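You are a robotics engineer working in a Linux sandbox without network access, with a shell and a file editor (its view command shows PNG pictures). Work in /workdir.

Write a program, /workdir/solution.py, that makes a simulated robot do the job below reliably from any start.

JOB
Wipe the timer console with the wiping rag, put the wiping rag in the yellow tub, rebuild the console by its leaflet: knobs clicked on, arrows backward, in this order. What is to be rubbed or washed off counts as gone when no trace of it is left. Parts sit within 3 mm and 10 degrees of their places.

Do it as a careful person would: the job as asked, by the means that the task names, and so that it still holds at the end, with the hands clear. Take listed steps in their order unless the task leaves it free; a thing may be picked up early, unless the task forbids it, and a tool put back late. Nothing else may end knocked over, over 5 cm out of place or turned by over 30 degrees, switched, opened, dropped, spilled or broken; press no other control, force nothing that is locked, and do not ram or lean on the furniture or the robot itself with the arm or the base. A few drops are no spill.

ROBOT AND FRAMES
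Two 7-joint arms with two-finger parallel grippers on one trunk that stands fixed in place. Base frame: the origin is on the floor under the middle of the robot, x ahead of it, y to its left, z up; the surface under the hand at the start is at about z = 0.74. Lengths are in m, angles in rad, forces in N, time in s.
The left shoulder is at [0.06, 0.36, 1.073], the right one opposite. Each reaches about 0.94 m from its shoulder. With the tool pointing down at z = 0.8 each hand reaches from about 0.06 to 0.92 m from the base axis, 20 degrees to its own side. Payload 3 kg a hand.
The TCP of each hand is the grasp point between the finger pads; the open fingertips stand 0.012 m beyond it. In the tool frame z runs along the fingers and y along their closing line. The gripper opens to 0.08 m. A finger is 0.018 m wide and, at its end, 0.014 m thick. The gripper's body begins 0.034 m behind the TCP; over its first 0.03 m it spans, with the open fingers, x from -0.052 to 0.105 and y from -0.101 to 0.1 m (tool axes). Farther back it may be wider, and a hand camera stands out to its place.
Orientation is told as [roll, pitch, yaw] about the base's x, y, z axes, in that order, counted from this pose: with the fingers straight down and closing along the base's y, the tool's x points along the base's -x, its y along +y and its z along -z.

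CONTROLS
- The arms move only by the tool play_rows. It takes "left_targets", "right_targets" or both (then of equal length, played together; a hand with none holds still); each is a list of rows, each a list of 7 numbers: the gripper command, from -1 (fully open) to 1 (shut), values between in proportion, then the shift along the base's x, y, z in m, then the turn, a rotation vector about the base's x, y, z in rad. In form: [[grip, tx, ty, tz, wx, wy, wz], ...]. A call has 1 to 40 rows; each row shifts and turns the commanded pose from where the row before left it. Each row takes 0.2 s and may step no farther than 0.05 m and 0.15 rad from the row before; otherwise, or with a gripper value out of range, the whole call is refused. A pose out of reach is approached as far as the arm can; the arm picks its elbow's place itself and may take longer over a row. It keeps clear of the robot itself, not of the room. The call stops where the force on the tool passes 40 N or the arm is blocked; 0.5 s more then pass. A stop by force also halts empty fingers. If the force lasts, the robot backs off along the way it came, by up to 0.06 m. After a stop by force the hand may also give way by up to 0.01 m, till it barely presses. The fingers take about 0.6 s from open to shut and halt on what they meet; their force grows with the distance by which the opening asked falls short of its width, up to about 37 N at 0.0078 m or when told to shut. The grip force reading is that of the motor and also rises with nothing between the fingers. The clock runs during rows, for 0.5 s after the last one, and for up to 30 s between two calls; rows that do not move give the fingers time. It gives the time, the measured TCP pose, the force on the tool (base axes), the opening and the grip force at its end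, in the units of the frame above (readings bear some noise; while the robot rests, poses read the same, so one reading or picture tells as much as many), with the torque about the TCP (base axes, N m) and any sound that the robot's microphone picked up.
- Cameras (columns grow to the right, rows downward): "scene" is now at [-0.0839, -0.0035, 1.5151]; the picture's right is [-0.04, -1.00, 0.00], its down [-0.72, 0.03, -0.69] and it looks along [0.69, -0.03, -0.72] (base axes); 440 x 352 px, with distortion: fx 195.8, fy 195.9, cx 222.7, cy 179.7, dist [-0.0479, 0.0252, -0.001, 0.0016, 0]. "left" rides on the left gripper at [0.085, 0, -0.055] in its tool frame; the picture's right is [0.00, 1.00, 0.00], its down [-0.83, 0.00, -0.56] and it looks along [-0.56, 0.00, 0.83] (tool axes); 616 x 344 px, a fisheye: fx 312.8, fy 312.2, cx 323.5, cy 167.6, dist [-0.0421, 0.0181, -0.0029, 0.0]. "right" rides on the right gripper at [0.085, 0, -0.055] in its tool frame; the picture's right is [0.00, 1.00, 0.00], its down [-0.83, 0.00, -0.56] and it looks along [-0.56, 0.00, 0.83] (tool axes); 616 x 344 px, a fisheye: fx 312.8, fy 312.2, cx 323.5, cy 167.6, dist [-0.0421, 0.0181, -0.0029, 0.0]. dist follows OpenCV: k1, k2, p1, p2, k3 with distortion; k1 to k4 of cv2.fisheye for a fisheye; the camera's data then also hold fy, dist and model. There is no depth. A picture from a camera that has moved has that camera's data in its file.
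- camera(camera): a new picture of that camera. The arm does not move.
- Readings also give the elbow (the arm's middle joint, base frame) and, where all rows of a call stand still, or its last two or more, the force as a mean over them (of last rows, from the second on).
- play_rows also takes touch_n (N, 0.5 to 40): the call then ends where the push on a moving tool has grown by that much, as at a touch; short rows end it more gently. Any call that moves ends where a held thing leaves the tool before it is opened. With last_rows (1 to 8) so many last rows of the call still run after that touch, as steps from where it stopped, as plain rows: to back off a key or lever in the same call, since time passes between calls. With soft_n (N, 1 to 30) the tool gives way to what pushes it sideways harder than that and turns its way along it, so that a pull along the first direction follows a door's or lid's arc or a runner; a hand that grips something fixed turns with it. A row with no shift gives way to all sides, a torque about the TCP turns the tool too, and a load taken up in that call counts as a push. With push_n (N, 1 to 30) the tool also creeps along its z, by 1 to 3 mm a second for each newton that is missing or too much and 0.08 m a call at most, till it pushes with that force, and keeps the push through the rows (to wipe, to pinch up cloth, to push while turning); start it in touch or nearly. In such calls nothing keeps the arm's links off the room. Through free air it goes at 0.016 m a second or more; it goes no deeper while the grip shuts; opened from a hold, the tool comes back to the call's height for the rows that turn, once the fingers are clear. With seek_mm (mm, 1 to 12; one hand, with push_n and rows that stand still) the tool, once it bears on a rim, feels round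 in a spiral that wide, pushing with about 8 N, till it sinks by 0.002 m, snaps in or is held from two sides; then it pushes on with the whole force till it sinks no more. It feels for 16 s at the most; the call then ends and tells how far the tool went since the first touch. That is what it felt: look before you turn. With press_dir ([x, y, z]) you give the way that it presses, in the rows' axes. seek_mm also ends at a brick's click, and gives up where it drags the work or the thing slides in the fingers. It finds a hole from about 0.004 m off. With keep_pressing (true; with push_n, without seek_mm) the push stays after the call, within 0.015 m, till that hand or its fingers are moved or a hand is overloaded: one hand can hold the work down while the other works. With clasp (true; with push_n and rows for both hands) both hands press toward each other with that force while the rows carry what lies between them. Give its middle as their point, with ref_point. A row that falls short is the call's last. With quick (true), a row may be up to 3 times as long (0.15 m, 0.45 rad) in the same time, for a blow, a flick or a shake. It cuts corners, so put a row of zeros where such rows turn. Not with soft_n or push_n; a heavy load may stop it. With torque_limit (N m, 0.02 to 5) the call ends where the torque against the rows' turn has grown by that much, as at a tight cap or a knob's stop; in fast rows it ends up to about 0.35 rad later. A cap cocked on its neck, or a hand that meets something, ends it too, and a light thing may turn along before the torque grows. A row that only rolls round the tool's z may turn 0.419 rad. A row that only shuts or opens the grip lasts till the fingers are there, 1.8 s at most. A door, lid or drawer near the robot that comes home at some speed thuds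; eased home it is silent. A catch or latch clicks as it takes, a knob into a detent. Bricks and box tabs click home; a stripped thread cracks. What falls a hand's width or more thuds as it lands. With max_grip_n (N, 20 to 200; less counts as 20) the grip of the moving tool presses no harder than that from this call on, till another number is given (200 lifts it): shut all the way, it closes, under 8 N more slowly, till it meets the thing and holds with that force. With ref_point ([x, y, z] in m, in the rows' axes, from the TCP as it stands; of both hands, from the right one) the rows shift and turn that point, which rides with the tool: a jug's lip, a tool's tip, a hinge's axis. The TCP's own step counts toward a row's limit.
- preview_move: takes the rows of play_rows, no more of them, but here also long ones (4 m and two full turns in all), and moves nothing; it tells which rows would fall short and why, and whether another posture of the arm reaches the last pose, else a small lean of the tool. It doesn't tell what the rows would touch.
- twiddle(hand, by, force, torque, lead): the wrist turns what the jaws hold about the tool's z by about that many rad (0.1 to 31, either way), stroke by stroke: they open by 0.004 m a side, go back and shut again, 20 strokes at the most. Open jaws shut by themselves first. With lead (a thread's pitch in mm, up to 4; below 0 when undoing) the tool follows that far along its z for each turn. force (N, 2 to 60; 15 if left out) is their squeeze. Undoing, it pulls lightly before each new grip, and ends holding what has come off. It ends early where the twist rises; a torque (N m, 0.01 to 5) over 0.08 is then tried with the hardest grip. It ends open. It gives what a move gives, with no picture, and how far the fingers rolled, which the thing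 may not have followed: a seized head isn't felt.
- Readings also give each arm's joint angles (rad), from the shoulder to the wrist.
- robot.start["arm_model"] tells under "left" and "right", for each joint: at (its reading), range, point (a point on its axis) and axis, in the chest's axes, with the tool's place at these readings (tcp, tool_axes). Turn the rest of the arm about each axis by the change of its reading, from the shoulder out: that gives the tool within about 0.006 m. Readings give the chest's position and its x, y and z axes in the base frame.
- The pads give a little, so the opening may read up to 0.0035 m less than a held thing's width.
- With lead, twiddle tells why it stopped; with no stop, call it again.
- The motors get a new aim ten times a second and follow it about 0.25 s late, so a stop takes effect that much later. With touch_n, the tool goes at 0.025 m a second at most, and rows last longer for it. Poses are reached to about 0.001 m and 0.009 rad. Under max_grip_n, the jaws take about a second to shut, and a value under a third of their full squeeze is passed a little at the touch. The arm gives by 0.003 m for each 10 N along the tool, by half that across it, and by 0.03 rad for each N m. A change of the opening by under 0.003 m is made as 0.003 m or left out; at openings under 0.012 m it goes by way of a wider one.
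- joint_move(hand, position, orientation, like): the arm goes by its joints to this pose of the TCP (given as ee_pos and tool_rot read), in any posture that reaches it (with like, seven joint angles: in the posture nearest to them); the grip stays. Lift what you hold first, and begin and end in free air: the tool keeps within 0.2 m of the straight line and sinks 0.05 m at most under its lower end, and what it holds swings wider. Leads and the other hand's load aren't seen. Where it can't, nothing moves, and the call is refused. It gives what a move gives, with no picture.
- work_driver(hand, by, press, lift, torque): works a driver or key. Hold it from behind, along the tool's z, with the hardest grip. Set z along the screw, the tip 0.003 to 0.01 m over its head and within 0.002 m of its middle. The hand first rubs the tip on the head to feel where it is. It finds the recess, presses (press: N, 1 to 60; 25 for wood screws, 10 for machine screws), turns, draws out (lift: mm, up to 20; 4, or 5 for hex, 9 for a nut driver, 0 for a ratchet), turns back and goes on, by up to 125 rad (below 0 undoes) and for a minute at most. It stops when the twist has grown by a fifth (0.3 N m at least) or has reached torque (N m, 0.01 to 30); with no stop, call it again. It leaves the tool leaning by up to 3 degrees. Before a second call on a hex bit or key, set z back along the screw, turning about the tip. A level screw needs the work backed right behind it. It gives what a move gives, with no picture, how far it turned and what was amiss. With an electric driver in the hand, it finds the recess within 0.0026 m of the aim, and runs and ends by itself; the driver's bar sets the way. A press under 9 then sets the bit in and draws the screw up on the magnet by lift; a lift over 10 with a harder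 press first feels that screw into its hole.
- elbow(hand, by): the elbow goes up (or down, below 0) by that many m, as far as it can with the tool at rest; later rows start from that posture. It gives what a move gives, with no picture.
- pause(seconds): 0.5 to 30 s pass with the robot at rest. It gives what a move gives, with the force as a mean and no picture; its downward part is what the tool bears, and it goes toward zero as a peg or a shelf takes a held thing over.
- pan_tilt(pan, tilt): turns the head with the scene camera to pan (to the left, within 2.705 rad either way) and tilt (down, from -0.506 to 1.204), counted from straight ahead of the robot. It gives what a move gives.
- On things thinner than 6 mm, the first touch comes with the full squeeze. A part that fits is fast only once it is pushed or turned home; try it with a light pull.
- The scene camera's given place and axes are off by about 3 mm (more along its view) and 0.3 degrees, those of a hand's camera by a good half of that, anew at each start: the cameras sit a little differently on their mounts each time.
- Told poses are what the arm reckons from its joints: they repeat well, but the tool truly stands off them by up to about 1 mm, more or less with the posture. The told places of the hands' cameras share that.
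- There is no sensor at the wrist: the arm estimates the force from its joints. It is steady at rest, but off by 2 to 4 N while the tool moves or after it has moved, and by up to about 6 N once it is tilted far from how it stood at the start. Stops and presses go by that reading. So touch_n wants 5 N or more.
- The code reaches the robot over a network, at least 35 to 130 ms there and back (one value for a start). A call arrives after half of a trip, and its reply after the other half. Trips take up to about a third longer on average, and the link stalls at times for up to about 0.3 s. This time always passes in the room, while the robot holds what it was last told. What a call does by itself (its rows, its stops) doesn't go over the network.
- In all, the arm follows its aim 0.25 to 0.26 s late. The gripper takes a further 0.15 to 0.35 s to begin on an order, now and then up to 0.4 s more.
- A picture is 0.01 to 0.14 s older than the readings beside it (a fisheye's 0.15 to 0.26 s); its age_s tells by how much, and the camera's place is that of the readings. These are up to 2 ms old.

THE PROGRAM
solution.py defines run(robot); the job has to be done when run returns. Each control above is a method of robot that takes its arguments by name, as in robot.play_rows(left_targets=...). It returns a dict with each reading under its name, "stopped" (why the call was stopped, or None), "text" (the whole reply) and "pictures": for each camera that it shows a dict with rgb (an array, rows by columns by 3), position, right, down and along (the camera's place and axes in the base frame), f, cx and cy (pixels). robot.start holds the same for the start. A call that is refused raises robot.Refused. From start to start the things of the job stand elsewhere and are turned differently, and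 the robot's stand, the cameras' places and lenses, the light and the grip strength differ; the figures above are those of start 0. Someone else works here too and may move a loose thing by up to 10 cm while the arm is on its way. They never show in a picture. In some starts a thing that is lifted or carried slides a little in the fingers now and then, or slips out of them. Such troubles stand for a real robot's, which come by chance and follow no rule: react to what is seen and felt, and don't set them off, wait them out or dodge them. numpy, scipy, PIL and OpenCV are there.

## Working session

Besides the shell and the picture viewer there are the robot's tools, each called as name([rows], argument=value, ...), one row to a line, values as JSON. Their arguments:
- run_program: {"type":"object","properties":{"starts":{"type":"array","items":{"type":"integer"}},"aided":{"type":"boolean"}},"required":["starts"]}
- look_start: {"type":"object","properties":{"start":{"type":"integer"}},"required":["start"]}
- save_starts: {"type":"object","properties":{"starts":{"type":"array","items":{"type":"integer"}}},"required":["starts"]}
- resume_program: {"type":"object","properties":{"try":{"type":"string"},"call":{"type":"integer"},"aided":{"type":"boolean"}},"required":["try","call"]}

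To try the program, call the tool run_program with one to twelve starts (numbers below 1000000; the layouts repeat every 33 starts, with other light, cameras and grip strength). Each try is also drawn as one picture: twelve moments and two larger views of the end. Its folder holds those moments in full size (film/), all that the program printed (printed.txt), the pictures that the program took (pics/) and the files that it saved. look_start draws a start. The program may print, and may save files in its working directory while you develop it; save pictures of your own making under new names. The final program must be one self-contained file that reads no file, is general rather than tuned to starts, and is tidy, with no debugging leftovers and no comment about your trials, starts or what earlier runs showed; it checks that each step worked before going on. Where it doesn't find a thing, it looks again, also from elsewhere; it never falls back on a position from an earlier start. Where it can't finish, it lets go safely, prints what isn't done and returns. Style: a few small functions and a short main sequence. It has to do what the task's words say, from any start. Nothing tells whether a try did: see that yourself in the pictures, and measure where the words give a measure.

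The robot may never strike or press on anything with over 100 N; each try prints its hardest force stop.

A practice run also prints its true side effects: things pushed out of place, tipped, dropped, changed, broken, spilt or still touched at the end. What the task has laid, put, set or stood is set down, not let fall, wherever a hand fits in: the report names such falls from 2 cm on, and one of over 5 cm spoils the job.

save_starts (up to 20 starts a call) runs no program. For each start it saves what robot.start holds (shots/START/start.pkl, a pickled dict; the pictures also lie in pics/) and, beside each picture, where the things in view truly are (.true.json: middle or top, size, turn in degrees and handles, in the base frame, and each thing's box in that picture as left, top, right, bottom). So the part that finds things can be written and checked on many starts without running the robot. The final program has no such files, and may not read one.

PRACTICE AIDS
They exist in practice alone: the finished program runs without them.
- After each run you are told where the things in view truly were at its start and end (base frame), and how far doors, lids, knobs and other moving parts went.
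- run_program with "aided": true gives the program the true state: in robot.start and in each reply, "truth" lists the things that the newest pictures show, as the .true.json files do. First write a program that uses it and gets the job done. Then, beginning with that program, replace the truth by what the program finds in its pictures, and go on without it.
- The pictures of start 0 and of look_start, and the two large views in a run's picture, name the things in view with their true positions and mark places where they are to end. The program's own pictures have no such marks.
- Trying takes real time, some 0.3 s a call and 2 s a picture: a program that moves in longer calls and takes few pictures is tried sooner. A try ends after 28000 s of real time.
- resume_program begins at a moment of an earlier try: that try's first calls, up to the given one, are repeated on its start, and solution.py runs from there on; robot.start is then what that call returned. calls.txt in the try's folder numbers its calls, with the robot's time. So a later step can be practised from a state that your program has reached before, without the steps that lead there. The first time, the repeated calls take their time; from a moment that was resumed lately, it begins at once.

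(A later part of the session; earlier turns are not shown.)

```bash
cd /workdir && cat src/40_heights.py src/50_scene.py
```

```text
# ---------------------------------------------------------------- the table as a height map

class Heights:
    """The height of whatever stands on the table, in cells of 2 mm."""
    CELL, CORNER, SHAPE = 0.002, np.array([0.2, -0.95]), (450, 850)
    XY = CORNER + CELL * np.moveaxis(np.indices(SHAPE), 0, -1)

    def __init__(self, z=TABLE):
        self.z = np.full(self.SHAPE, z, np.float32)

    @classmethod
    def cells(cls, points):
        index = np.rint((np.asarray(points)[..., :2] - cls.CORNER) / cls.CELL).astype(int)
        return np.clip(index[..., 0], 0, cls.SHAPE[0] - 1), np.clip(index[..., 1], 0, cls.SHAPE[1] - 1)

    @classmethod
    def footprint(cls, points):
        hull = cv2.convexHull(np.stack(cls.cells(points)[::-1], -1).astype(np.int32))
        return cv2.fillConvexPoly(np.zeros(cls.SHAPE, np.uint8), hull, 1) > 0

    def add(self, where, z):
        self.z = np.where(where, np.maximum(self.z, z), self.z).astype(np.float32)

    def add_block(self, points):
        self.add(self.footprint(points), points[:, 2].max())

    def at(self, points):
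        return self.z[self.cells(points)]

    def lift(self, poses, points, floor=TABLE):
        """How far each pose has to rise for its points to be clear; below zero where there is room."""
        placed = place(poses, points)
        return (np.maximum(self.at(placed), floor) - placed[..., 2]).max(-1)


class Overhead:
    """Pictures laid onto the height map, each cell from the views that look down on it most steeply."""

    def __init__(self, views, heights, above=0.0):
        points = at_height(Heights.XY, heights.z + above).astype(np.float32)
        self.views, self.pixels, self.weights = views, [view.project(points) for view in views], []
        for view in views:
            sight = np.float32(view.eye) - points
            weight = view.shows(points) * (sight[..., 2] / np.linalg.norm(sight, axis=-1)) ** 10
            for rise in (0.01, 0.025, 0.04):
                weight *= heights.at(points + rise * sight / np.maximum(sight[..., 2:], 0.01)) < points[..., 2] + rise
            self.weights.append(np.float32(weight))
        self.seen = sum(self.weights) > 0.002

    def __call__(self, picture_of):
        total = sum(weight * cv2.remap(picture_of(view), pixels, None, cv2.INTER_LINEAR)
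                    for view, pixels, weight in zip(self.views, self.pixels, self.weights))
        return self.seen * total / (sum(self.weights) + 1e-9)

    def tint(self, name):
        return self(lambda view: view.tints[name])


def disc(radius):
    return cv2.getStructuringElement(cv2.MORPH_ELLIPSE, (2 * round(radius / Heights.CELL) + 1,) * 2)


def opened(image, radius):
    return cv2.morphologyEx(np.float32(image), cv2.MORPH_OPEN, disc(radius))


def depth_within(mask):
    return Heights.CELL * cv2.distanceTransform(np.uint8(mask), cv2.DIST_L2, 5)


def largest(mask):
    _, labels, stats, _ = cv2.connectedComponentsWithStats(np.uint8(mask))
    return labels == 1 + stats[1:, cv2.CC_STAT_AREA].argmax() if len(stats) > 1 else labels > 0


def peaks(image, least, most=6):
    """The places of a map's highest peaks, the highest first."""
    image = np.float32(image + 1e-4 * RANDOM.random(image.shape))
    tops = (image == cv2.dilate(image, disc(0.024))) & (image > least)
    return list(Heights.XY[tops][np.argsort(-image[tops])[:most]])


# ---------------------------------------------------------------- finding things

def best_fit(shape, views, seeds, shift, twist, spread=1.2):
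    """The pose of a large thing from the view that shows it best, or None."""
    if not len(seeds):
        return None
    found, score = max((fit(shape, view, seeds, shift, twist, ((5, 6, 4), (2.5, 2, 5), (spread, 1, 15)))
                        for view in views), key=lambda result: result[1])
    return found if score > shape.least else None


def find_console(views, dials):
    """From its red and its blue boss, then by its edges."""
    overhead = Overhead(views, Heights(FACE + 0.008))
    reds, blues = (peaks(blur(overhead.tint(colour), 8 if colour in dials else 4), 0.15) for colour in ("red", "blue"))
    seeds = [pose([*red, FACE], yawed(np.arctan2(*(red - blue)[::-1]))) @ pose(-at_height(BOSSES["red"], 0))
             for red in reds for blue in blues if abs(np.linalg.norm(red - blue) - 0.17) < 0.02]
    found = best_fit(console_shape(dials), views, seeds, 0.003, (0.02, 0.02, 0.015))
    if found is not None and angle(found[:3, 2], UP) < 0.03:
        return pose([*found[:2, 3], FACE], between(found[:3, 2], UP) @ found[:3, :3])
    return found


def find_tub(views):
    ring = disc(0.084) - np.pad(disc(0.064), 10)
    spots = peaks(cv2.filter2D(Overhead(views, Heights(TABLE + 0.04)).tint("yellow"), -1, ring / ring.sum()), 0.25, 8)
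    seeds = [pose([*spot, TABLE + 0.055], yawed(yaw)) for spot in spots for yaw in np.arange(0, np.pi, 0.1)]
    return best_fit(SHAPES["tub"], views, seeds, (0.008, 0.008, 0), (0, 0, 0.04), 2.5)


def find_board(views):
    """The corners of the wooden board."""
    wood = Overhead(views, Heights(BOARD)).tint("wood") > 0.6
    wood = largest(cv2.morphologyEx(opened(wood, 0.004), cv2.MORPH_CLOSE, disc(0.02)))
    if wood.sum() * Heights.CELL ** 2 < 0.03:
        return None
    return at_height(cv2.boxPoints(cv2.minAreaRect(np.float32(Heights.XY[wood]))), BOARD)


def find_leaflet(views, board):
    """The middle of the leaflet's foot, which stands behind the board."""
    back = board[np.argsort(board[:, 0])[2:], :2].mean(0)
    grid = lattice(np.arange(0, 0.15, 0.01), np.arange(-0.1, 0.1, 0.015), np.radians([-96, -90, -84]))
    seeds = pose(at_height(back + grid[:, :2], TABLE), yawed(grid[:, 2]))
    return best_fit(SHAPES["leaflet"], views, seeds, (0.004, 0.006, 0), (0, 0, 0.02))


def find_rag(views, heights):
    """The cells that the rag covers."""
    rag = largest(opened(blur(Overhead(views, heights, 0.012).tint("rag"), 2) > 0.45, 0.006))
    return rag if rag.sum() * Heights.CELL ** 2 > 0.002 else None


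def newest(found, known):
    return known if found is None else found


class Scene:
    """What stands where, as last seen."""

    def __init__(self):
        self.console = self.tub = self.board = self.leaflet = self.rag = self.bare = None
        self.fixed, self.clothes = Heights(), Heights()
        self.spots, self.dials, self.knobs = {}, [], []     # loose parts; the bosses that have their dial, their knob

    def survey(self, views):
        """Take in pictures of the whole table. Tells whether the large things are all known."""
        self.console = newest(find_console(views, self.dials), self.console)
        self.tub, self.board = newest(find_tub(views), self.tub), newest(find_board(views), self.board)
        if self.board is not None:
            self.leaflet = newest(find_leaflet(views, self.board), self.leaflet)
        if any(thing is None for thing in (self.console, self.tub, self.board, self.leaflet)):
            return False
        self.fixed, self.clothes = Heights(), Heights()
        self.fixed.add_block(self.board)
        across, behind = np.moveaxis((Heights.XY - self.leaflet[:2, 3]) @ self.leaflet[:2, :2], -1, 0)
        self.fixed.add((abs(across) < 0.215) & (abs(behind - 0.1) < 0.103),
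                       TABLE + np.maximum(behind + 0.003, 0.01) * np.tan(LEAFLET_SLOPE))
        heights = self.heights()
        overhead = Overhead(views, heights, 0.008)
        cloth = opened((overhead.tint("yellow") + overhead.tint("teal") > 0.5) & ~self.over_tub(0.012), 0.008)
        inside = depth_within(cv2.morphologyEx(cloth, cv2.MORPH_CLOSE, disc(0.012)))
        self.clothes.add(inside > 0, TABLE + np.minimum(0.01 + 1.8 * inside, 0.11))
        self.bare = (blur(overhead.tint("grey"), 2) > 0.6) & (heights.z < TABLE + 0.002)
        self.spots = {kind: self.find_spots(kind, overhead) for kind in (*BOSSES, "knob")}
        self.rag = find_rag(views, heights)
        return True

    def over_tub(self, margin):
        return Heights.footprint(place(self.tub, at_height(rectangle(0.085 + margin, 0.09 + margin), 0)))

    def over_console(self, margin):
        return Heights.footprint(place(self.console, at_height(rectangle(0.23 + margin, 0.06 + margin), 0)))

    def seat(self, kind, boss):
        """Where a part belongs."""
        return self.console @ pose([*BOSSES[boss], 0.020 if kind == "knob" else 0.0045])

    def heights(self):
        """The height map of the rigid things that stay where they are."""
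        heights = Heights()
        heights.z = self.fixed.z
        if self.tub is not None:
            heights.add(self.over_tub(0) & ~self.over_tub(-0.012), self.tub[2, 3])
        if self.console is not None:
            face = self.console[2, 3] - (Heights.XY - self.console[:2, 3]) @ self.console[:2, 2]
            heights.add(self.over_console(0), face)
            bumps = [(NOZZLE, 0.014, 0.026)]
            for boss, spot in BOSSES.items():
                bumps += [(spot, 0.027 if boss in self.dials else 0.01, 0.009),
                          (spot, 0.016, 0.031) if boss in self.knobs else (spot, 0.003, 0.019)]
            for spot, radius, top in bumps:
                heights.add_block(place(self.console, at_height(circle(radius) + spot, top)))
        return heights

    def obstacles(self, but=None, clothes=True):
        """The height map that a hand has to clear, with the loose parts, save one at the place but."""
        heights = self.heights()
        heights.add(clothes, self.clothes.z)
        if self.console is not None:
            heights.add(self.over_console(0.012), BOARD + 0.014)
        for kind, spots in self.spots.items():
            loose, radius = (3 - len(self.knobs), 0.018) if kind == "knob" else (kind not in self.dials, 0.027)
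            for spot in spots[:loose]:
                if but is None or np.linalg.norm(spot[:2] - but[:2]) > 0.025:
                    heights.add_block(spot + at_height(circle(radius), 0.02 if kind == "knob" else 0.01))
        heights.z = cv2.dilate(heights.z, disc(0.004))
        return heights

    def note(self, kind, spot):
        """The part that is being fetched is at this place."""
        others = [other for other in self.spots[kind] if np.linalg.norm(other[:2] - spot[:2]) > 0.025]
        self.spots[kind][:] = [spot, *others[len(others) == len(self.spots[kind]):]]

    def free_place(self):
        """The middle of the widest patch of bare table near the robot."""
        room = np.minimum(depth_within(self.bare & (self.obstacles().z < TABLE + 0.002)), 0.11)
        room -= 0.1 * np.linalg.norm(Heights.XY - [0.46, -0.1], axis=-1)
        return at_height(Heights.XY[np.unravel_index(room.argmax(), room.shape)], TABLE)

    def find_spots(self, kind, overhead):
        """Places where there may be a knob, or the dial of that colour, the likeliest first."""
        rim = self.over_console(0.005) & ~self.over_console(-0.014)
        usable = overhead.seen & (self.fixed.z < BOARD + 0.001) & (self.clothes.z < TABLE + 0.02) & ~rim
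        if kind == "knob":
            for boss in self.knobs:
                usable &= ~Heights.footprint(place(self.seat(kind, boss), at_height(circle(0.03), 0)))
            white = usable * overhead(lambda view: view.layers["white"])
            around = cv2.dilate(blur(white, 2.5), disc(0.03) - np.pad(disc(0.028), 1))
            strength = blur(blur(white, 3) - np.maximum(around, 0.6), 1.5) + 0.04
            strength[self.over_console(0)] *= 0.5
        else:
            strength = cv2.filter2D(usable * overhead.tint(kind), -1, disc(0.028) / disc(0.028).sum()) - 0.15
        heights, in_reach = self.heights(), abs(Heights.XY[..., 0] - 0.63) < 0.35
        return [at_height(spot, heights.at(spot) + 0.008) for spot in peaks(strength * in_reach, 0.06)]

    def locate(self, kind, view, near):
        """The pose of the part that rests at or near a place, from a close view, or None."""
        shape, heights = SHAPES[kind], self.heights()

        def unsupported(trials):
            gap = np.maximum(heights.lift(trials, shape.base), TABLE - place(trials, shape.body)[..., 2].min(-1))
            return 2 * np.maximum(abs(gap) - 0.002, 0)

        def search(spot, axes, stages):
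            seeds = raised(pose(spot, axes), heights.lift(pose(spot, axes), shape.base))
            return fit(shape, view, seeds, 0.003, 0.1, stages, penalty=unsupported)

        spots = self.find_spots(kind, Overhead([view], heights, 0.008))
        for spot in sorted(spots, key=lambda spot: np.linalg.norm(spot - near))[:2]:
            found, score = search(spot, STANDING, ((5, 30, 3), (3, 8, 5), (2, 3, 6), (1.2, 1, 14)))
            if score < 2 * shape.least:
                found, score = max((found, score), search(spot, LYING, ((5, 100, 3), (3, 30, 5), (2, 8, 6), (1.2, 2, 14))),
                                   key=lambda result: result[1])
            if score > shape.least:
                return settled(shape, found)
        return None

    def sight_console(self, view):
        """Take the console's place anew from a close view."""
        shape = console_shape(self.dials)
        seeds = self.console @ pose(at_height(lattice(*[(-0.008, 0, 0.008)] * 2), 0))
        found, score = fit(shape, view, seeds, 0.003, (0, 0, 0.015), ((10, 4, 4), (5, 2, 4), (2, 1, 6), (1.2, 1, 10)))
        if score < 0.03:
            raise Failed("the console is not where it was")
        self.console = found


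def settled(shape, part):
    """A part that stands about level is set level, and onto the surface that it is nearest to."""
    if angle(part[:3, 2], UP) > 0.2:
        return part
    levels = np.array([TABLE, BOARD, FACE]) - shape.body[:, 2].min()
    z = levels[abs(levels - part[2, 3]).argmin()]
    return pose([*part[:2, 3], z if abs(z - part[2, 3]) < 0.005 else part[2, 3]], between(part[:3, 2], UP) @ part[:3, :3])


def in_hand(kind, view, held):
    """The pose of the held part in the tool's frame, which is about as given."""
    shape = SHAPES[kind]
    expected = view.tool @ held
    slips = lattice((-0.004, 0, 0.004), (0,), (-0.003, 0, 0.003, 0.006), (0,), (-0.15, 0, 0.15), (0,))
    spins = yawed(np.array((0, np.pi) if kind == "knob" else (-0.25, -0.12, 0, 0.12, 0.25)))
    seeds = view.tool @ pose(held[:3, 3] + slips[:, :3], turn(slips[:, 3:]) @ held[:3, :3] @ spins[:, None])
    found, score = fit(shape, view, seeds, 0.002, (0, 0.04, 0 if kind == "knob" else 0.05),
                       ((7, 16, 4), (4, 6, 5), (2, 2, 6), (1.2, 1, 12)), view.tool[:3, :3],
                       lambda trials: 0.05 * angle(trials[..., :3, 2], expected[:3, 2]))
    return np.linalg.inv(view.tool) @ found if score > -0.02 else held


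def find_dust(view, console):
    """Which patches of the console's open end look warmer than its clean, bluish face."""
    first, last, half = OPEN_END
    patches = lattice(np.linspace(first + 0.009, last - 0.009, 7), np.linspace(0.009 - half, half - 0.009, 5))
    points = place(console, at_height(patches[:, None] + lattice(*[np.linspace(-0.0065, 0.0065, 11)] * 2), 0))
    red, _, blue = np.moveaxis(sample(blur(view.image, 1.2), view.project(points)), -1, 0)
    warmth = np.percentile((red - blue) / (red + blue + 0.05), 15, axis=1)
    return (warmth > 0.4 * min(np.median(warmth), -0.02)) | (view.shows(points).min(1) < 0.5)
```

```bash
cd /workdir && cat src/60_arm.py src/70_bench.py
```

```text
# ---------------------------------------------------------------- arms

CAMERA, SIGHT = np.array([0.085, 0, -0.055]), np.array([-0.56, 0, 0.83])    # in the tool's frame
HANGING_RAG = at_height(circle(0.05, 8), 0.17)


def hand_points(opening):
    """Points on the fingers and on the rest of the hand, in the tool's frame."""
    fingers = [(x, side * (opening / 2 + y), z) for side in (-1, 1) for x in (-0.009, 0, 0.009)
               for y, z in ((0, 0.012), (0.007, 0.012), (0.014, 0.012), (0.014, 0), (0.02, -0.015), (0.027, -0.03))]
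    return np.array(fingers), np.concatenate([
        lattice(np.linspace(-0.024, 0.024, 4), np.linspace(-0.102, 0.102, 13), [-0.034]),
        lattice((-0.03, 0.03), np.linspace(-0.102, 0.102, 7), (-0.06, -0.11)),
        lattice((-0.052, -0.038), (-0.016, 0, 0.016), (-0.044, -0.08)),
        lattice((0.076, 0.094, 0.112), (-0.015, 0, 0.015), (-0.047, -0.08)),
        at_height(circle(0.093, 12), -0.12), at_height(circle(0.11, 12), -0.2)])


def tool_axes(yaw, pitch=0.0, roll=0.0):
    """Tool axes: pitch leans the tool about its closing line, the camera going up; roll tilts that line."""
    angles = np.stack(np.broadcast_arrays(yaw, roll, pitch), -1).astype(float)
    return Rotation.from_euler("ZXY", angles.reshape(-1, 3)).as_matrix().reshape(angles.shape + (3,)) @ DOWN


def tool_choices(yaw_step, pitches, rolls=(0,)):
    return tool_axes(*np.radians(lattice(np.arange(0, 360, yaw_step), pitches, rolls)).T)


def lean_of(poses):
    return angle(poses[..., :3, 2], -UP)


def unless(allowed):
    """A cost that rules out what is not allowed."""
    return np.where(allowed, 0, np.inf)


class Arm:
    def __init__(self, robot, name):
        self.robot, self.name, self.side = robot, name, 1 if name == "left" else -1
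        self.shoulder = np.array([0.06, 0.36 * self.side, 1.073])
        self.rest = pose([0.33, 0.48 * self.side, 1.1], DOWN)
        self.reading, self.opening = robot.start, 0.08
        self.holds, self.held = None, np.eye(4)     # the kind of thing in the hand, and its pose in the tool's frame

    @property
    def pose(self):
        axes = Rotation.from_euler("xyz", self.reading[self.name + "_tool_rot"]).as_matrix() @ DOWN
        return pose(self.reading[self.name + "_ee_pos"], axes)

    @property
    def width(self):
        return self.reading[self.name + "_grip_width"]

    def heard(self, sound):
        return any(sound in line for line in self.reading["text"].splitlines() if line.startswith("heard"))

    def split(self, poses):
        """The tool's lean as a rotation vector, its yaw within the wrist's range, and the wrist's turn."""
        axis = np.cross(poses[..., :3, 2], UP)
        lean = axis / np.sinc(lean_of(poses) / np.pi)[..., None]
        level = turn(-lean) @ poses[..., :3, :3] @ DOWN
        out = poses[..., :3, 3] - 0.2 * poses[..., :3, 2] - self.shoulder
        middle = np.arctan2(out[..., 1], out[..., 0]) - self.side * np.pi / 4
        wrist = wrap(np.arctan2(level[..., 1, 0], level[..., 0, 0]) - middle)
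        return lean, middle + wrist, wrist

    def strain(self, poses):
        """Zero for easy poses, rising toward the limits of the arm, infinite beyond them."""
        z = poses[..., :3, 2]
        out = poses[..., :3, 3] - 0.207 * z - self.shoulder
        along = np.sum(out * z, -1)
        stretch = np.hypot(along, np.sqrt(np.sum(out ** 2, -1) - along ** 2) - 0.088)
        near = np.maximum.reduce([(stretch - 0.68) / 0.035, (0.38 - stretch) / 0.08,
                                  (np.abs(self.split(poses)[2]) - 2.3) / 0.4, 0 * stretch])
        return np.where(near < 1, near ** 2, np.inf)

    def line(self, start, goal, step=0.045):
        """Poses from start to goal, one for each row, turning the way that the wrist allows."""
        (lean0, yaw0, _), (lean1, yaw1, _) = self.split(start), self.split(goal)
        shift = goal[:3, 3] - start[:3, 3]
        count = np.ceil(max(np.linalg.norm(shift) / step, (abs(yaw1 - yaw0) + np.linalg.norm(lean1 - lean0)) / 0.14))
        t = np.arange(1, count + 1) / max(count, 1)
        axes = turn(lean0 + np.outer(t, lean1 - lean0)) @ yawed(yaw0 + t * (yaw1 - yaw0)) @ DOWN
        return list(pose(start[:3, 3] + np.outer(t, shift), axes))

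    def rows(self, path):
        path = [self.pose, *path]
        return [[1 - self.opening / 0.04, *(b[:3, 3] - a[:3, 3]).tolist(),
                 *Rotation.from_matrix(b[:3, :3] @ a[:3, :3].T).as_rotvec().tolist()] for a, b in zip(path, path[1:])]

    def follow(self, path, **options):
        """Play a path of poses. Gives the reason why it stopped, or None."""
        rows = self.rows(path)
        for first in range(0, len(rows), 40):
            self.reading = self.robot.play_rows(**{self.name + "_targets": rows[first:first + 40]}, **options)
            if self.reading["stopped"]:
                return self.reading["stopped"]
        return None

    def glide(self, goal, step=0.045, **options):
        return self.follow(self.line(self.pose, goal, step) + [goal], **options)

    def stay(self, rows, **options):
        return self.follow([self.pose] * rows, **options)

    def jaws(self, opening):
        self.opening = opening
        self.stay(3)

    def grip(self, kind, held, least, most):
        """Shut the jaws on a thing whose width is within these bounds."""
        self.jaws(0.0)
        if not least < self.width < most:
            raise Failed(f"the jaws missed the {NAMES[kind]}")
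        self.holds, self.held = kind, held

    def release(self):
        """Open the jaws a little and draw the hand up."""
        self.jaws(np.clip(self.width + 0.014, 0.05 if self.holds == "rag" else 0.03, 0.08))
        self.holds = None
        self.glide(raised(self.pose, 0.05), 0.02)
        self.jaws(0.08)

    def lower(self, goal, touch=8):
        """Go to goal slowly, or till the hand touches something. Tells by how much it stays above goal."""
        self.glide(goal, 0.005, touch_n=touch)
        self.check_hold()
        return self.pose[2, 3] - goal[2, 3]

    def is_fast(self, touch):
        """Lift what the hand holds a little. Tells whether it resists."""
        return bool(self.glide(raised(self.pose, 0.008), 0.002, touch_n=touch)) and self.width > 0.006

    def check_hold(self):
        if self.holds and self.width < (0.001 if self.holds == "rag" else 0.006):
            raise Failed(f"the {NAMES[self.holds]} slipped out of the hand")

    def route(self, goal, heights):
        """Up, across and down to goal, as low as the height map allows."""
        start, points = self.pose, np.concatenate(hand_points(max(self.opening, self.width)))
        if self.holds:
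            points = np.r_[points, HANGING_RAG if self.holds == "rag" else place(self.held, SHAPES[self.holds].body)]
        across = np.array([start] + self.line(start, goal, 0.01))
        level = (across[:, 2, 3] + heights.lift(across, points, floor=BOARD + 0.02)).max() + 0.015
        corners = [start, *(raised(end, max(0.0, level - end[2, 3])) for end in (start, goal)), goal]
        return [p for a, b in zip(corners, corners[1:]) for p in self.line(a, b)] + [goal]

    def can_follow(self, path):
        rows = self.rows(path[::-(len(path) // 40 + 1)][::-1])
        return "every row is in reach" in self.robot.preview_move(**{self.name + "_targets": rows})["text"]

    def distance(self, poses):
        """How far poses are from the tool's, counting 0.1 m for a radian."""
        turned = np.arccos(np.clip((np.einsum("...ij,ij", poses[..., :3, :3], self.pose[:3, :3]) - 1) / 2, -1, 1))
        return np.linalg.norm(poses[..., :3, 3] - self.pose[:3, 3], axis=-1) + 0.1 * turned

    def travel(self, goal, heights):
        if self.distance(goal) > 0.003:
            stopped = self.follow(self.route(goal, heights))
            self.check_hold()
            if stopped or self.distance(goal) > 0.01:
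                raise Failed(f"the {self.name} hand did not get to its place")

    def look(self):
        return View(self.robot.camera(camera=self.name)["pictures"][self.name], self.pose, self.width)


class Bench:
    """The two arms, and what they know of the table."""
    LOOKOUTS = {"right": [(0.48, -0.2), (0.69, -0.45), (0.67, -0.15)], "left": [(0.68, 0.2), (0.5, 0.32)]}

    def __init__(self, robot):
        self.scene, self.arms = Scene(), [Arm(robot, name) for name in self.LOOKOUTS]
        self.variety = 0

    def other(self, arm):
        return self.arms[arm is self.arms[0]]

    def park(self, arm):
        if not arm.holds:
            arm.travel(arm.rest, self.scene.obstacles())

    def go(self, arm, goal):
        self.park(self.other(arm))
        arm.travel(goal, self.scene.obstacles())

    def survey(self):
        """Look over the whole table, each time from somewhat different places."""
        for _ in range(3):
            views = []
            for arm in sorted(self.arms, key=lambda arm: -arm.distance(arm.rest)):
                for lookout in self.LOOKOUTS[arm.name]:
                    x, y, yaw = self.variety * RANDOM.uniform(-1, 1, 3) * [0.02, 0.04, 0.2]
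                    self.go(arm, pose([lookout[0] + x, lookout[1] + y, 1.12], tool_axes(yaw, 0.25)))
                    views.append(arm.look())
            self.variety = 1
            if self.scene.survey(views):
                return
        raise Failed("the console, its board, its leaflet and the tub are not all to be seen")

    def choose(self, poses, costs, above=0.0, arms=None):
        """The arm and the index of the cheapest pose that it can come down to from above."""
        arms = arms or self.arms
        costs = np.array([cost + 0.3 * np.maximum(arm.strain(poses), arm.strain(raised(poses, above)))
                          + 0.3 * np.minimum(arm.distance(poses), 0.6) + 0.03 * abs(arm.split(poses)[2])
                          for arm, cost in zip(arms, np.broadcast_to(costs, (len(arms), len(poses))))])
        for _ in range(10):
            which, index = np.unravel_index(costs.argmin(), costs.shape)
            if costs[which, index] == np.inf:
                break
            arm, goal = arms[which], poses[index]
            self.park(self.other(arm))
            if arm.can_follow(arm.route(raised(goal, above), self.scene.obstacles()) + [goal]):
                return arm, index
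            costs[which, np.einsum("kij,ij->k", poses[:, :3, :3], goal[:3, :3]) > 2.9] = np.inf
        raise Failed("no arm gets there")

    def inspect(self, point, distance, unlike=()):
        """A picture of a point from about that distance: steeply from above, but from another side than those views."""
        axes = np.tile(tool_choices(15, range(-30, 36, 10), range(-30, 31, 15)), (2, 1, 1))
        farther = np.repeat([0, 0.06], len(axes) // 2)
        poses = pose(point - axes @ CAMERA - (distance + farther)[:, None] * (axes @ SIGHT), axes)
        room = -self.scene.obstacles().lift(poses, np.concatenate(hand_points(0.08)))
        costs = angle(axes @ SIGHT, -UP) + lean_of(poses) + 5 * farther + unless(room > 0.02)
        for view in unlike:
            costs += 4 * np.maximum(0.55 - angle(axes @ SIGHT, view.axes[:, 2]), 0)
        arm, index = self.choose(poses, costs + 0.15 * RANDOM.random(len(poses)), arms=[a for a in self.arms if not a.holds])
        self.go(arm, poses[index])
        return arm.look()
```

```bash
cd /workdir && cat src/80_wipe.py src/85_parts.py src/90_run.py
```

```text
# ---------------------------------------------------------------- wiping

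def rag_poses(scene, points):
    """For each way of leaning the tool, its poses at the points, and what that way costs."""
    poses = pose(np.reshape(points, (-1, 3)), tool_choices(15, (-15, -8, 0, 8, 15), (-10, 0, 10))[:, None])
    body = hand_points(0.08)[1]
    room = -scene.obstacles(clothes=False).lift(poses, body).max(1)
    rubbed = np.maximum(scene.clothes.lift(poses, body).max(1), 0)
    return poses, 2 * lean_of(poses[:, 0]) + 20 * rubbed + 20 * np.maximum(0.02 - room, 0) + unless(room > 0.003)


def can_work(scene, arm, points):
    poses, costs = rag_poses(scene, points)
    return (costs + arm.strain(poses).max(1)).min() < np.inf


def hover_with_rag(bench, points, above, arms=None, extra=0):
    """Bring a hand over the first of the points, turned so that it reaches them all. Gives it and its pose there."""
    arms = arms or bench.arms
    poses, costs = rag_poses(bench.scene, points)
    costs = np.array([costs + 0.5 * arm.strain(poses).max(1) for arm in arms]) + np.reshape(extra, (-1, 1))
    arm, index = bench.choose(poses[:, 0], costs, above, arms)
    bench.go(arm, raised(poses[index, 0], above))
    return arm, poses[index, 0]


def rag_middle(scene):
    if scene.rag is None:
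        raise Failed("the rag is not to be seen")
    depth = blur(depth_within(scene.rag), 8)
    middle = Heights.XY[np.unravel_index(depth.argmax(), depth.shape)]
    return at_height(middle, scene.heights().at(middle) + 0.024)


def pick_rag(bench, points):
    """Take the rag by its middle, if may be with an arm that can work at the points."""
    scene = bench.scene
    unfit = [3 * (not can_work(scene, arm, points)) for arm in bench.arms]
    for _ in range(4):
        expected = rag_middle(scene)
        arm, goal = hover_with_rag(bench, expected, 0.11, extra=unfit)
        scene.rag = find_rag([arm.look()], scene.heights())
        if np.linalg.norm(rag_middle(scene) - expected) < 0.02:
            break
    goal = pose(rag_middle(scene), goal[:3, :3])
    arm.glide(raised(goal, 0.035), 0.02)
    if arm.lower(raised(goal, -0.012), 6) > 0.03:
        raise Failed("something is in the way over the rag")
    arm.grip("rag", np.eye(4), 0.0015, 0.05)
    return arm


def lay_rag(bench, arm, point):
    _, goal = hover_with_rag(bench, point, 0.17, [arm])
    arm.glide(raised(goal, 0.04), 0.015)
    arm.lower(goal, 6)
    arm.release()
    bench.scene.rag = np.linalg.norm(Heights.XY - point[:2], axis=-1) < 0.05


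def hold_rag(bench, points):
    """The arm that has the rag and can work at the points. The arms pass the rag on by way of the table."""
    for _ in range(3):
        arm = next((arm for arm in bench.arms if arm.holds), None) or pick_rag(bench, points)
        if can_work(bench.scene, arm, points):
            return arm
        lay_rag(bench, arm, bench.scene.free_place() + 0.025 * UP)
    raise Failed("no arm gets the rag there")


def strokes():
    """The corners of a path to and fro over the console's open end, lengthwise and then across it."""
    first, last, half = OPEN_END
    along = np.stack(np.meshgrid([first + 0.003, last], np.linspace(-0.9 * half, 0.9 * half, 6)), -1)
    across = np.stack(np.meshgrid(np.linspace(first + 0.006, last - 0.006, 7), [half, -half], indexing="ij"), -1)
    for lanes in (along, across):
        lanes[1::2] = lanes[1::2, ::-1].copy()
    return at_height(np.r_[along.reshape(-1, 2), across.reshape(-1, 2)], 0.016)


def rub(bench):
    """Rub the rag over the whole open end. Gives the arm that holds it."""
    corners = place(bench.scene.console, strokes())
    arm = hold_rag(bench, corners)
    _, goal = hover_with_rag(bench, np.r_[[corners.mean(0)], corners], 0.17, [arm])
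    arm.glide(raised(goal, 0.03), 0.015)
    if not 0.001 < arm.lower(raised(goal, -0.012), 6) < 0.035:
        raise Failed("the rag does not bear on the console")
    ends = [arm.pose, *pose(corners + arm.pose[:3, 3] - goal[:3, 3], goal[:3, :3])]
    stopped = arm.follow([arm.pose] * 2 + [p for a, b in zip(ends, ends[1:]) for p in arm.line(a, b, 0.013)],
                         push_n=6, press_dir=[0, 0, -1])
    arm.check_hold()
    if stopped:
        raise Failed("the rag caught on something")
    return arm


def is_clean(bench, middle):
    """Glare can pass for dust, so a patch counts as dusty only if it looks so from three sides."""
    views, dust = [], True
    while len(views) < 3 and np.any(dust):
        views.append(bench.inspect(middle, 0.2, views))
        bench.scene.sight_console(views[-1])
        dust &= find_dust(views[-1], bench.scene.console)
    bench.scene.tub = newest(find_tub(views), bench.scene.tub)
    return not dust.any()


def wipe(bench):
    """Wipe the console till the other hand's camera sees no dust on it."""
    for _ in range(3):
        arm = rub(bench)
        middle = place(bench.scene.console, strokes()).mean(0)
        bench.go(arm, pose([0.62, middle[1] + 0.38 * arm.side, 1.05], DOWN))
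        if is_clean(bench, middle):
            return
    raise Failed("dust is left on the console")


def stow(bench):
    """Lay the rag in the tub, and see that all of it is inside."""
    scene = bench.scene
    arm = hold_rag(bench, at_height(scene.tub[:2, 3], TABLE + 0.038))
    hover_with_rag(bench, at_height(scene.tub[:2, 3], TABLE + 0.038), 0.2, [arm])
    if Overhead([arm.look()], Heights(TABLE + 0.02)).tint("grey")[scene.over_tub(-0.02)].mean() > 0.12:
        raise Failed("the tub is not where it was")
    lay_rag(bench, arm, at_height(scene.tub[:2, 3], TABLE + 0.038))
    bench.survey()
    if scene.rag is None or (scene.rag & ~scene.over_tub(0.005)).sum() > 0.03 * scene.rag.sum():
        raise Failed("the rag is not all in the tub")


# ---------------------------------------------------------------- dials and knobs

# Ways to take a part: its axis that the jaws close along (None: anywhere across its disc), its width there,
# the jaws' opening, how far they may have to twist it, and the tool's angles to its axis, from and to.
KNOB_GRIPS = [(0, 0.0112, 0.026, 0.12, 0, 1.75), (0, 0.0112, 0.044, 0.55, 0, 1.75),
              (1, 0.030, 0.046, 0.2, 0, 1.75), (None, 0.032, 0.048, 0, 1.6, 3.2)]
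DIAL_GRIPS = [(None, 0.054, 0.066, 0, 0, 3.2), (None, 0.054, 0.076, 0, 0, 3.2)]
HOVER = 0.05


def grasps(scene, kind, part, grip):
    """Tool poses round a part, its poses in the hand once the jaws have squared it, and the cost of each."""
    axis, width, opening, twist, least, most = grip
    axes = yawed(np.arctan2(part[1, axis or 0], part[0, axis or 0])) @ tool_choices(7.5, range(-30, 51, 10), range(-20, 21, 10))
    own = np.swapaxes(axes, 1, 2) @ part[:3, :3]
    line = [0, 1, 0] - own[:, 1:2, 2] * own[:, :, 2] if axis is None else own[:, :, axis] * np.copysign(1, own[:, 1:2, axis])
    line /= np.linalg.norm(line, axis=1, keepdims=True) + 1e-9
    squared = between(line, np.array([0, 1, 0])) @ own
    sine, _, cosine = (squared[:, :, 2] * [1, 1, -1]).T
    depth = (0.012 * abs(cosine) + 0.009 * abs(sine) - 0.003) * (np.sign(cosine) if axis is None else 1)
    held = pose(-depth[:, None] * squared[:, :, 2], squared)
    tools = pose(part[:3, 3] - np.einsum("kij,kj->ki", axes, held[:, :3, 3]), axes)

    heights, (fingers, body) = scene.obstacles(part[:3, 3], clothes=False), hand_points(opening)
    rise = np.maximum.reduce([heights.lift(tools, fingers) + 0.001, heights.lift(tools, body) + 0.005, 0 * depth])
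    tools, held[:, :3, 3] = raised(tools, rise), held[:, :3, 3] - rise[:, None] * axes[:, 2]
    slant, skew = np.arctan2(sine, cosine), angle(line, np.array([0, 1, 0]))
    allowed = (least <= abs(slant)) & (abs(slant) <= most) & (abs(line[:, 2]) < 0.3) & (rise < 0.007)
    costs = (0.8 * lean_of(tools) + 0.8 * skew + 2 * abs(line[:, 2]) + 200 * rise + 0.002 / (opening - width)
             + 0.4 * (axis == 1) + 20 * np.maximum(scene.clothes.lift(tools, np.r_[fingers, body]), 0)
             + 20 * np.maximum(heights.lift(tools, body) + 0.015, 0)
             + 2 * abs(slant - np.clip(slant, -0.45, 0.85)) + 3 * abs(slant - np.clip(slant, -1.3, 1.7)))
    return tools, held, costs + unless(allowed & (axis is None or abs(line[:, 0]) < twist))


def seating_effort(arm, held, seat):
    """How hard it is for the arm to seat parts that it holds like this; above 1 it had better not."""
    tools = seat @ np.linalg.inv(held)
    return np.maximum.reduce([lean_of(tools) / 0.3, arm.strain(tools), arm.strain(raised(tools, HOVER))])


def find(bench, kind):
    """The pose of a loose part of that kind."""
    spots = bench.scene.spots[kind]
    while spots:
        part = bench.scene.locate(kind, bench.inspect(spots[0], 0.17), spots[0])
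        if part is not None:
            return part
        spots.pop(0)
    raise Failed(f"no loose {NAMES[kind]} is to be seen")


def pick(bench, kind, boss):
    """Take a part, looking at it once more from just above. Gives the arm that holds it."""
    scene, grips = bench.scene, KNOB_GRIPS if kind == "knob" else DIAL_GRIPS
    part, arm = find(bench, kind), None
    for looks in range(5):
        scene.note(kind, part[:3, 3])
        tools, held, costs = (np.concatenate(column) for column in zip(*(grasps(scene, kind, part, grip) for grip in grips)))
        efforts = np.array([seating_effort(each, held, scene.seat(kind, boss)) for each in bench.arms])
        costs = costs + np.where(efforts < 0.75, 0.5 * efforts, 0.9)
        looker, (arm, index) = arm, bench.choose(tools, costs, HOVER)
        if arm is looker and arm.distance(raised(tools[index], HOVER)) < 0.03 * looks:
            break
        bench.go(arm, raised(tools[index], HOVER))
        part = scene.locate(kind, arm.look(), part[:3, 3])
        if part is None:
            part = find(bench, kind)
    else:
        raise Failed(f"the {NAMES[kind]} does not stay in its place")
    _, width, opening, *_ = grips[index * len(grips) // len(tools)]
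    bench.go(arm, raised(tools[index], HOVER))
    arm.jaws(opening)
    arm.glide(raised(tools[index], 0.03), 0.02)
    if arm.lower(tools[index]) > 0.003:
        raise Failed(f"a finger met something at the {NAMES[kind]}")
    arm.grip(kind, held[index], width - 0.004, width + 0.003)
    scene.spots[kind].pop(0)
    return arm


def set_down(bench, arm):
    """Stand the held part where there is room, as upright as may be. On the console the hand can lean farther."""
    scene, kind, heights = bench.scene, arm.holds, bench.scene.obstacles()
    places = np.r_[[scene.free_place()], place(scene.console, [(-0.17, y, 0) for y in (-0.02, 0.02)])]
    axes = tool_choices(15, range(-60, 81, 5))
    tools = pose(places[:, None] - axes @ arm.held[:3, 3], axes).reshape(-1, 4, 4)
    tools = raised(tools, heights.lift(tools, place(arm.held, SHAPES[kind].body)))
    fingers, body = hand_points(arm.width + 0.014)
    tilt, high = angle(tools[:, :3, :3] @ arm.held[:3, 2], UP), np.arange(len(tools)) >= len(axes)
    clear = (heights.lift(tools, fingers) < 0.003) & (heights.lift(tools, body) < -0.006)
    costs = 2 * tilt + 0.2 * lean_of(tools) + 0.8 * high + unless(clear & (~high | (tilt < 0.7)))
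    goal = tools[bench.choose(tools, costs, HOVER, [arm])[1]]
    bench.go(arm, raised(goal, HOVER))
    arm.glide(raised(goal, 0.015), 0.02)
    arm.lower(raised(goal, -0.006), 6)
    spot = (arm.pose @ arm.held)[:3, 3]
    arm.release()
    scene.spots[kind].insert(0, spot)


def aim(bench, arm, boss):
    """Hold the part over its seat and measure both in one picture. Gives the tool's pose for the seated part, or None."""
    scene, kind = bench.scene, arm.holds
    for _ in range(4):
        if seating_effort(arm, arm.held, scene.seat(kind, boss)) > 1:
            return None
        bench.go(arm, raised(scene.seat(kind, boss) @ np.linalg.inv(arm.held), 0.06))
        view = arm.look()
        scene.sight_console(view)
        arm.held = in_hand(kind, view, arm.held)
        goal = scene.seat(kind, boss) @ np.linalg.inv(arm.held)
        if arm.distance(raised(goal, 0.06)) < 0.012:
            return goal
    return None


def press(arm, force, **options):
    """Push the held part down. Tells whether it clicked."""
    arm.stay(8, push_n=force, press_dir=[0, 0, -1], **options)
    arm.check_hold()
    return arm.heard("snap")


def seat_dial(arm, goal):
    """Lower the dial over its boss, feeling for it if need be. Tells whether it is down."""
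    if arm.lower(raised(goal, -0.004)) > 0.0065:
        press(arm, 8, seek_mm=4)
    return arm.pose[2, 3] < goal[2, 3] + 0.003


def seat_knob(arm, goal):
    """Lower the knob onto its shaft, feeling for it if need be, and push it home. Tells whether it clicked on."""
    high = arm.lower(raised(goal, -0.004)) > 0.009
    if arm.heard("snap") or (high and press(arm, 10, seek_mm=4)):
        return True
    if arm.pose[2, 3] > goal[2, 3] + 0.007:
        return False
    if press(arm, 30):
        return True
    fast = arm.is_fast(5) and arm.pose[2, 3] < goal[2, 3] + 0.003
    return fast and (press(arm, 30) or True)


def is_seated(scene, kind, boss, view):
    """Whether the picture shows the part within 3 mm and 10 degrees of its place."""
    scene.sight_console(view)
    seat = scene.seat(kind, boss)
    seeds = seat @ pose([0, 0, 0], yawed(np.arange(0, 2 * np.pi, np.pi / 18)))
    found, score = fit(SHAPES[kind], view, seeds, (0.001, 0.001, 0), (0, 0, 0.05), ((3, 4, 4), (2, 2, 5), (1.2, 1, 12)))
    error = np.linalg.inv(seat) @ found
    return (score > 0.04 and np.linalg.norm(error[:3, 3]) < 0.003
            and abs(np.arctan2(error[1, 0], error[0, 0])) < np.radians(10))


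def put_on(bench, arm, boss):
    """Seat the held part and let go of it. Tells whether that came about."""
    for _ in range(3):
        goal = aim(bench, arm, boss)
        if goal is None:
            break
        arm.glide(raised(goal, 0.024), 0.02)
        if (seat_knob if arm.holds == "knob" else seat_dial)(arm, goal):
            arm.release()
            return True
        arm.glide(raised(arm.pose, 0.02), 0.005)
    return False


def mount(bench, kind, boss):
    """Put a dial or a knob in its place. One that cannot go on as it was taken is stood down and taken anew."""
    scene = bench.scene
    for _ in range(5):
        arm = pick(bench, kind, boss)
        if put_on(bench, arm, boss):
            break
        set_down(bench, arm)
    else:
        raise Failed(f"the {NAMES[kind]} does not go on")
    mounted, views = scene.knobs if kind == "knob" else scene.dials, [arm.look()]
    mounted.append(boss)
    while not is_seated(scene, kind, boss, views[-1]):
        if len(views) == 3:
            mounted.remove(boss)
            raise Failed(f"the {NAMES[kind]} does not sit right")
        views.append(bench.inspect(scene.seat(kind, boss)[:3, 3], 0.16, views))


# ---------------------------------------------------------------- the job

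def let_go(bench):
    """Put down whatever the hands hold, and open them."""
    for arm in bench.arms:
        try:
            arm.check_hold()
            if arm.holds == "rag":
                lay_rag(bench, arm, bench.scene.free_place() + 0.025 * UP)
            elif arm.holds:
                set_down(bench, arm)
        except Failed:
            if arm.width > 0.001:
                arm.lower(pose([*arm.pose[:2, 3], TABLE], arm.pose[:3, :3]))
        if arm.opening < 0.08:
            arm.release()


def attempt(bench, step, *arguments):
    """Do a step; after a mishap look over the table and begin it anew. Tells whether it is done."""
    for number in range(5):
        try:
            if number:
                bench.survey()
            step(bench, *arguments)
            return True
        except Failed as trouble:
            print(f"{step.__name__}: {trouble}")
            let_go(bench)
    return False


def run(robot):
    bench = Bench(robot)
    steps = {"looking over the table": (Bench.survey,), "wiping the console": (wipe,), "the rag in the tub": (stow,),
             **{f"the {boss} dial": (mount, boss, boss) for boss in BOSSES},
             **{f"the knob on the {boss} dial": (mount, "knob", boss) for boss in BOSSES}}
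    left = list(steps)
    while left and attempt(bench, *steps[left[0]]):
        left.pop(0)
    for arm in bench.arms:
        attempt(bench, Bench.park, arm)
    print("Not done: " + ", ".join(left) if left else "Done.")
```

```bash
cd /workdir && cat dev/hook.py dev/parts_only.py dev/lib.py dev/show.py dev/t10.py dev/ed.py; cat build.sh; ls runs/015_start50; nproc; free -g
```

```text
# ======================= development hook (not part of the final program)
import pickle, time, builtins
_F = open('log.txt', 'w', buffering=1)
def print(*a):
    builtins.print(*a, file=_F)
    if not str(a[0]).lstrip().startswith('#'): builtins.print('[%d]' % _N[0], *a)
_T, _LOG, _N = {}, [], [0]
_SC = []
def _truth(name, near):
    c = [t for t in _T.get('now', []) if t['name'] == name and 'centre' in t]
    return min(c, key=lambda t: np.linalg.norm(np.array(t['centre']) - near[:3])) if c else None
def _yaw(P): return np.degrees(np.arctan2(P[1, 0], P[0, 0]))
def _cmp(kind, P):
    if P is None: return 'None'
    o = '%s yaw %.0f tilt %.0f' % (np.round(P[:3, 3], 3).tolist(), _yaw(P), np.degrees(angle(P[:3, 2], UP)))
    t = _truth({'knob': 'timer knob', 'console': 'timer console'}.get(kind, kind + ' dial'), P[:3, 3])
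    if t:
        e = P[:3, 3] - t['centre'] - (np.array([0, 0, .007]) if kind == 'console' else 0)
        o += ' | err %s yaw %.0f truetilt %s' % (np.round(e * 1000, 1).tolist(), (_yaw(P) - t['yaw'] + 180) % 360 - 180, t['tilt'])
    return o
class _Robot:
    def __init__(s, r): s.r, s.start, s.Refused = r, r.start, r.Refused
    def __getattr__(s, name):
        def call(**k):
            out = getattr(s.r, name)(**k); _N[0] += 1
            if name == 'camera': _T['now'] = out.get('truth') or []; _T['pic'] = out['pictures'][k['camera']]
            if name == 'preview_move' and 'every row is in reach' not in out['text']: print(' #%d preview:' % _N[0], out['text'][:260].replace('\n', ' '))
            if name == 'play_rows':
                h = 'left' if 'left_targets' in k else 'right'
                extra = [l[:150] for l in out['text'].split('\n') if not l.startswith(('left', 'right', 'chest', 'head', 't:', 'stopped'))]
                opts = {a: b for a, b in k.items() if 'targets' not in a and a != 'press_dir'}
                if opts or out['stopped'] or extra:
                    print(' #%d t%.0f' % (_N[0], out['t']), h[0], opts, out[h + '_ee_pos'], 'F', out[h + '_force'], 'w', out[h + '_grip_width'], (out['stopped'] or '').split('): ')[-1].replace('the force on the tool changed by as much as was asked', 'TOUCH').split('; the comm')[0][:130], *extra)
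                _T['elbow'] = min(_T.get('elbow', 9), out[h + '_elbow'][2])
            return out
        return call
def _wrap(owner, name, show):
    f = owner[name] if isinstance(owner, dict) else getattr(owner, name)
    def g(*a, **k):
        n = len(_SC); r = f(*a, **k); show(r, _SC[n:], *a, **k); return r
    g.__name__ = name
    owner.__setitem__(name, g) if isinstance(owner, dict) else setattr(owner, name, g)
def _tool(P):
    A = P[:3, :3] @ DOWN; y, r, p = Rotation.from_matrix(A).as_euler('ZXY', degrees=True)
    return '%s yaw %.0f pitch %.0f roll %.0f' % (np.round(P[:3, 3], 4).tolist(), y, p, r)
_G = globals()
_wrap(_G, 'fit', lambda r, s, *a, **k: _SC.append(round(float(r[1]), 3)))
_wrap(Arm, 'look', lambda r, s, arm: _LOG.append(dict(n=_N[0], hand=arm.name, pic=_T['pic'], truth=_T['now'], tool=arm.pose, opening=arm.width, holds=arm.holds, held=arm.held)))
_wrap(Scene, 'locate', lambda r, s, S, kind, v, near: (print('#%d locate' % _N[0], kind, s, _cmp(kind, r)), _LOG[-1].update(locate=(kind, near, r))))
_wrap(Scene, 'sight_console', lambda r, s, S, v: (print('#%d console' % _N[0], s, _cmp('console', S.console)), _LOG[-1].update(console=S.console, dials=list(S.dials), knobs=list(S.knobs))))
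_wrap(Scene, 'survey', lambda r, s, S, v: (print('#%d survey' % _N[0], r, _cmp('console', S.console), {k: [np.round(p[:2], 2).tolist() for p in q] for k, q in S.spots.items()}), _LOG[-1].update(survey=(list(S.dials), list(S.knobs)))))
_wrap(_G, 'in_hand', lambda r, s, kind, v, held: _LOG[-1].update(inhand=r) or print('#%d in_hand' % _N[0], kind, s, 'moved', np.round((r - held)[:3, 3] * 1000, 1).tolist(), _cmp(kind, v.tool @ r)))
_wrap(_G, 'is_seated', lambda r, s, S, kind, boss, v: _LOG[-1].update(seated=(kind, boss)) or print('#%d seated' % _N[0], kind, boss, r, s, _cmp(kind, S.seat(kind, boss))))
_wrap(Arm, 'grip', lambda r, s, arm, kind, held, *a: print('#%d GRIP' % _N[0], arm.name, kind, _tool(arm.pose), 'w', arm.width, 'slant %.0f' % np.degrees(np.arctan2(held[0, 2], -held[2, 2]))))
_wrap(_G, 'set_down', lambda r, s, b, arm: print('#%d SET DOWN' % _N[0], _tool(arm.pose), 'tilt %.0f' % np.degrees(angle((arm.pose @ arm.held)[:3, 2], UP))))
_wrap(_G, 'aim', lambda r, s, b, arm, boss: print('#%d aim' % _N[0], boss, None if r is None else _tool(r)))
_wrap(_G, 'find_dust', lambda r, s, *a: (print('#%d dusty' % _N[0], r.sum()), _LOG[-1].update(dust=r)))
_wrap(_G, 'find_tub', lambda r, s, v: print('#%d tub' % _N[0], s, None if r is None else np.round(r[:2, 3], 3)))
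_run = run
def _main(robot): _run(robot)
def run(robot):
    try: _main(_Robot(robot))
    finally:
        print('calls', _N[0], 'pictures', len(_LOG), 'lowest elbow', _T.get('elbow'), 'cpu %.0f' % time.process_time())
        pickle.dump(_LOG, open('log.pkl', 'wb'))
def _main(robot):
    bench = Bench(robot); bench.survey()
    for kind, boss in [(b, b) for b in BOSSES] + [("knob", b) for b in BOSSES]:
        if not attempt(bench, mount, kind, boss): print('GAVE UP', kind, boss)
import sys,glob,pickle,time,types
sys.path.insert(0,'/workdir/tools')
from mont import mont
src=''.join(open(f).read() for f in sorted(glob.glob('/workdir/src/*.py')))
exec(compile(src,'solution','exec'),globals())
def dataset(pat='012_*'):
    for d in sorted(glob.glob('/workdir/runs/'+pat)):
        D=pickle.load(open(d+'/views.pkl','rb')); D['name']=d.split('start')[-1]
        for v in D['views']: v['view']=View(v['pic'],v['tool'],v['opening'])
        yield D
def draw(view,shape,P,half=None,zoom=3,centre=None):
    im=cv2.resize(np.uint8(np.clip(view.image[:,:,::-1]*255,0,255)),None,fx=zoom,fy=zoom,interpolation=cv2.INTER_CUBIC)
    for sh,p in (zip(shape,P) if isinstance(shape,list) else [(shape,P)]):
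        w=sh.visible(view,p[None])[0]; uv=view.project(place(p,sh.points))
        for q,k in zip(uv,w):
            if k>0.2*w.max()/2: cv2.circle(im,(int((q[0]+.5)*zoom),int((q[1]+.5)*zoom)),1,(255,0,255),-1)
    if half:
        c=((view.project(p[:3,3] if centre is None else centre)+.5)*zoom).astype(int); h=half*zoom
        im=np.pad(im,((h,h),(h,h),(0,0))); c=np.clip(c,0,[616*zoom,344*zoom]); im=im[c[1]:c[1]+2*h,c[0]:c[0]+2*h]
    return im[::-1,::-1].copy()
def yaw_of(P): return np.degrees(np.arctan2(P[1,0],P[0,0]))
def tilt_of(P): return np.degrees(angle(P[:3,2],UP))

_fit=fit; SCORES=[]
def fit(*a,**k):
    r=_fit(*a,**k); SCORES.append(round(float(r[1]),3)); return r
def tool_of(pic):
    A=np.stack([pic[k] for k in ('right','down','along')],1); M=np.array([[0,1,0],[-.829,0,-.559],[-.559,0,.829]]).T
    R=Rotation.from_matrix(A@M.T).as_matrix(); return pose(np.array(pic['position'])-R@[.085,0,-.055],R)
def logs(pat):
    for d in sorted(glob.glob('/workdir/runs/'+pat)):
        try: L=pickle.load(open(d+'/log.pkl','rb'))
        except FileNotFoundError: continue
        for v in L: v['run']=d.split('/')[-1].replace('_start','.')
        yield L
def V(v): return View(v['pic'],v['tool'],v['opening'])
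# usage: show.py RUNPAT n1 n2 ... : pictures with the fitted models
from lib import *
ims=[];lab=[]
for L in logs(sys.argv[1]):
    for v in L:
        if str(v['n']) not in sys.argv[2:]: continue
        w=V(v); sh=[];ps=[]
        if 'console' in v: sh.append(console_shape(v['dials'])); ps.append(v['console'])
        if v.get('locate') and v['locate'][2] is not None: sh.append(SHAPES[v['locate'][0]]); ps.append(v['locate'][2])
        if v['holds'] in SHAPES: sh.append(SHAPES[v['holds']]); ps.append(v['tool']@v.get('inhand',v['held']))
        ims.append(draw(w,sh,ps,None,2)); lab.append(f"{v['run']} #{v['n']}")
c=2 if len(ims)<=6 else 3
mont(ims,c,'/workdir/v/p.png',1.3/c,lab)
# replays in-hand fits and seated checks from logs
from lib import *
for L in logs(sys.argv[1]):
    for v in L:
        if v['holds'] in SHAPES and 'console' in v:
            w=V(v); k=v['holds']; SCORES.clear(); h=w.tool@in_hand(k,w,v['held'])
            t=min([t for t in v['truth'] if t['name']==('timer knob' if k=='knob' else k+' dial')],key=lambda t:np.linalg.norm(t['centre']-h[:3,3]))
            c=[t for t in v['truth'] if t['name']=='timer console'][0]
            e=h[:3,3]-t['centre']-(v['console'][:3,3]-c['centre']-[0,0,.007])
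            print(v['run'],v['n'],k,SCORES,'rel err (tool)',np.round(w.tool[:3,:3].T@e*1000,1),'yaw %.1f tilt %.1f/%s'%((yaw_of(h)-t['yaw']+180)%360-180,tilt_of(h),t['tilt']))
def edit(p,*pairs):
    p='/workdir/'+p; s=open(p).read()
    for a,b in pairs:
        assert a in s,(p,a)
        s=s.replace(a,b)
    open(p,'w').write(s)
#!/bin/sh
# usage: build.sh [dev files...]
cd /workdir && cat src/*.py "$@" > solution.py && python3 -m py_compile solution.py && rm -rf __pycache__ && wc -l solution.py
calls.txt
film
film.png
log.pkl
log.txt
pics
printed.txt
solution.py
2
               total        used        free      shared  buff/cache   available
Mem:               3           0           3           0           0           3
Swap:              0           0           0
```

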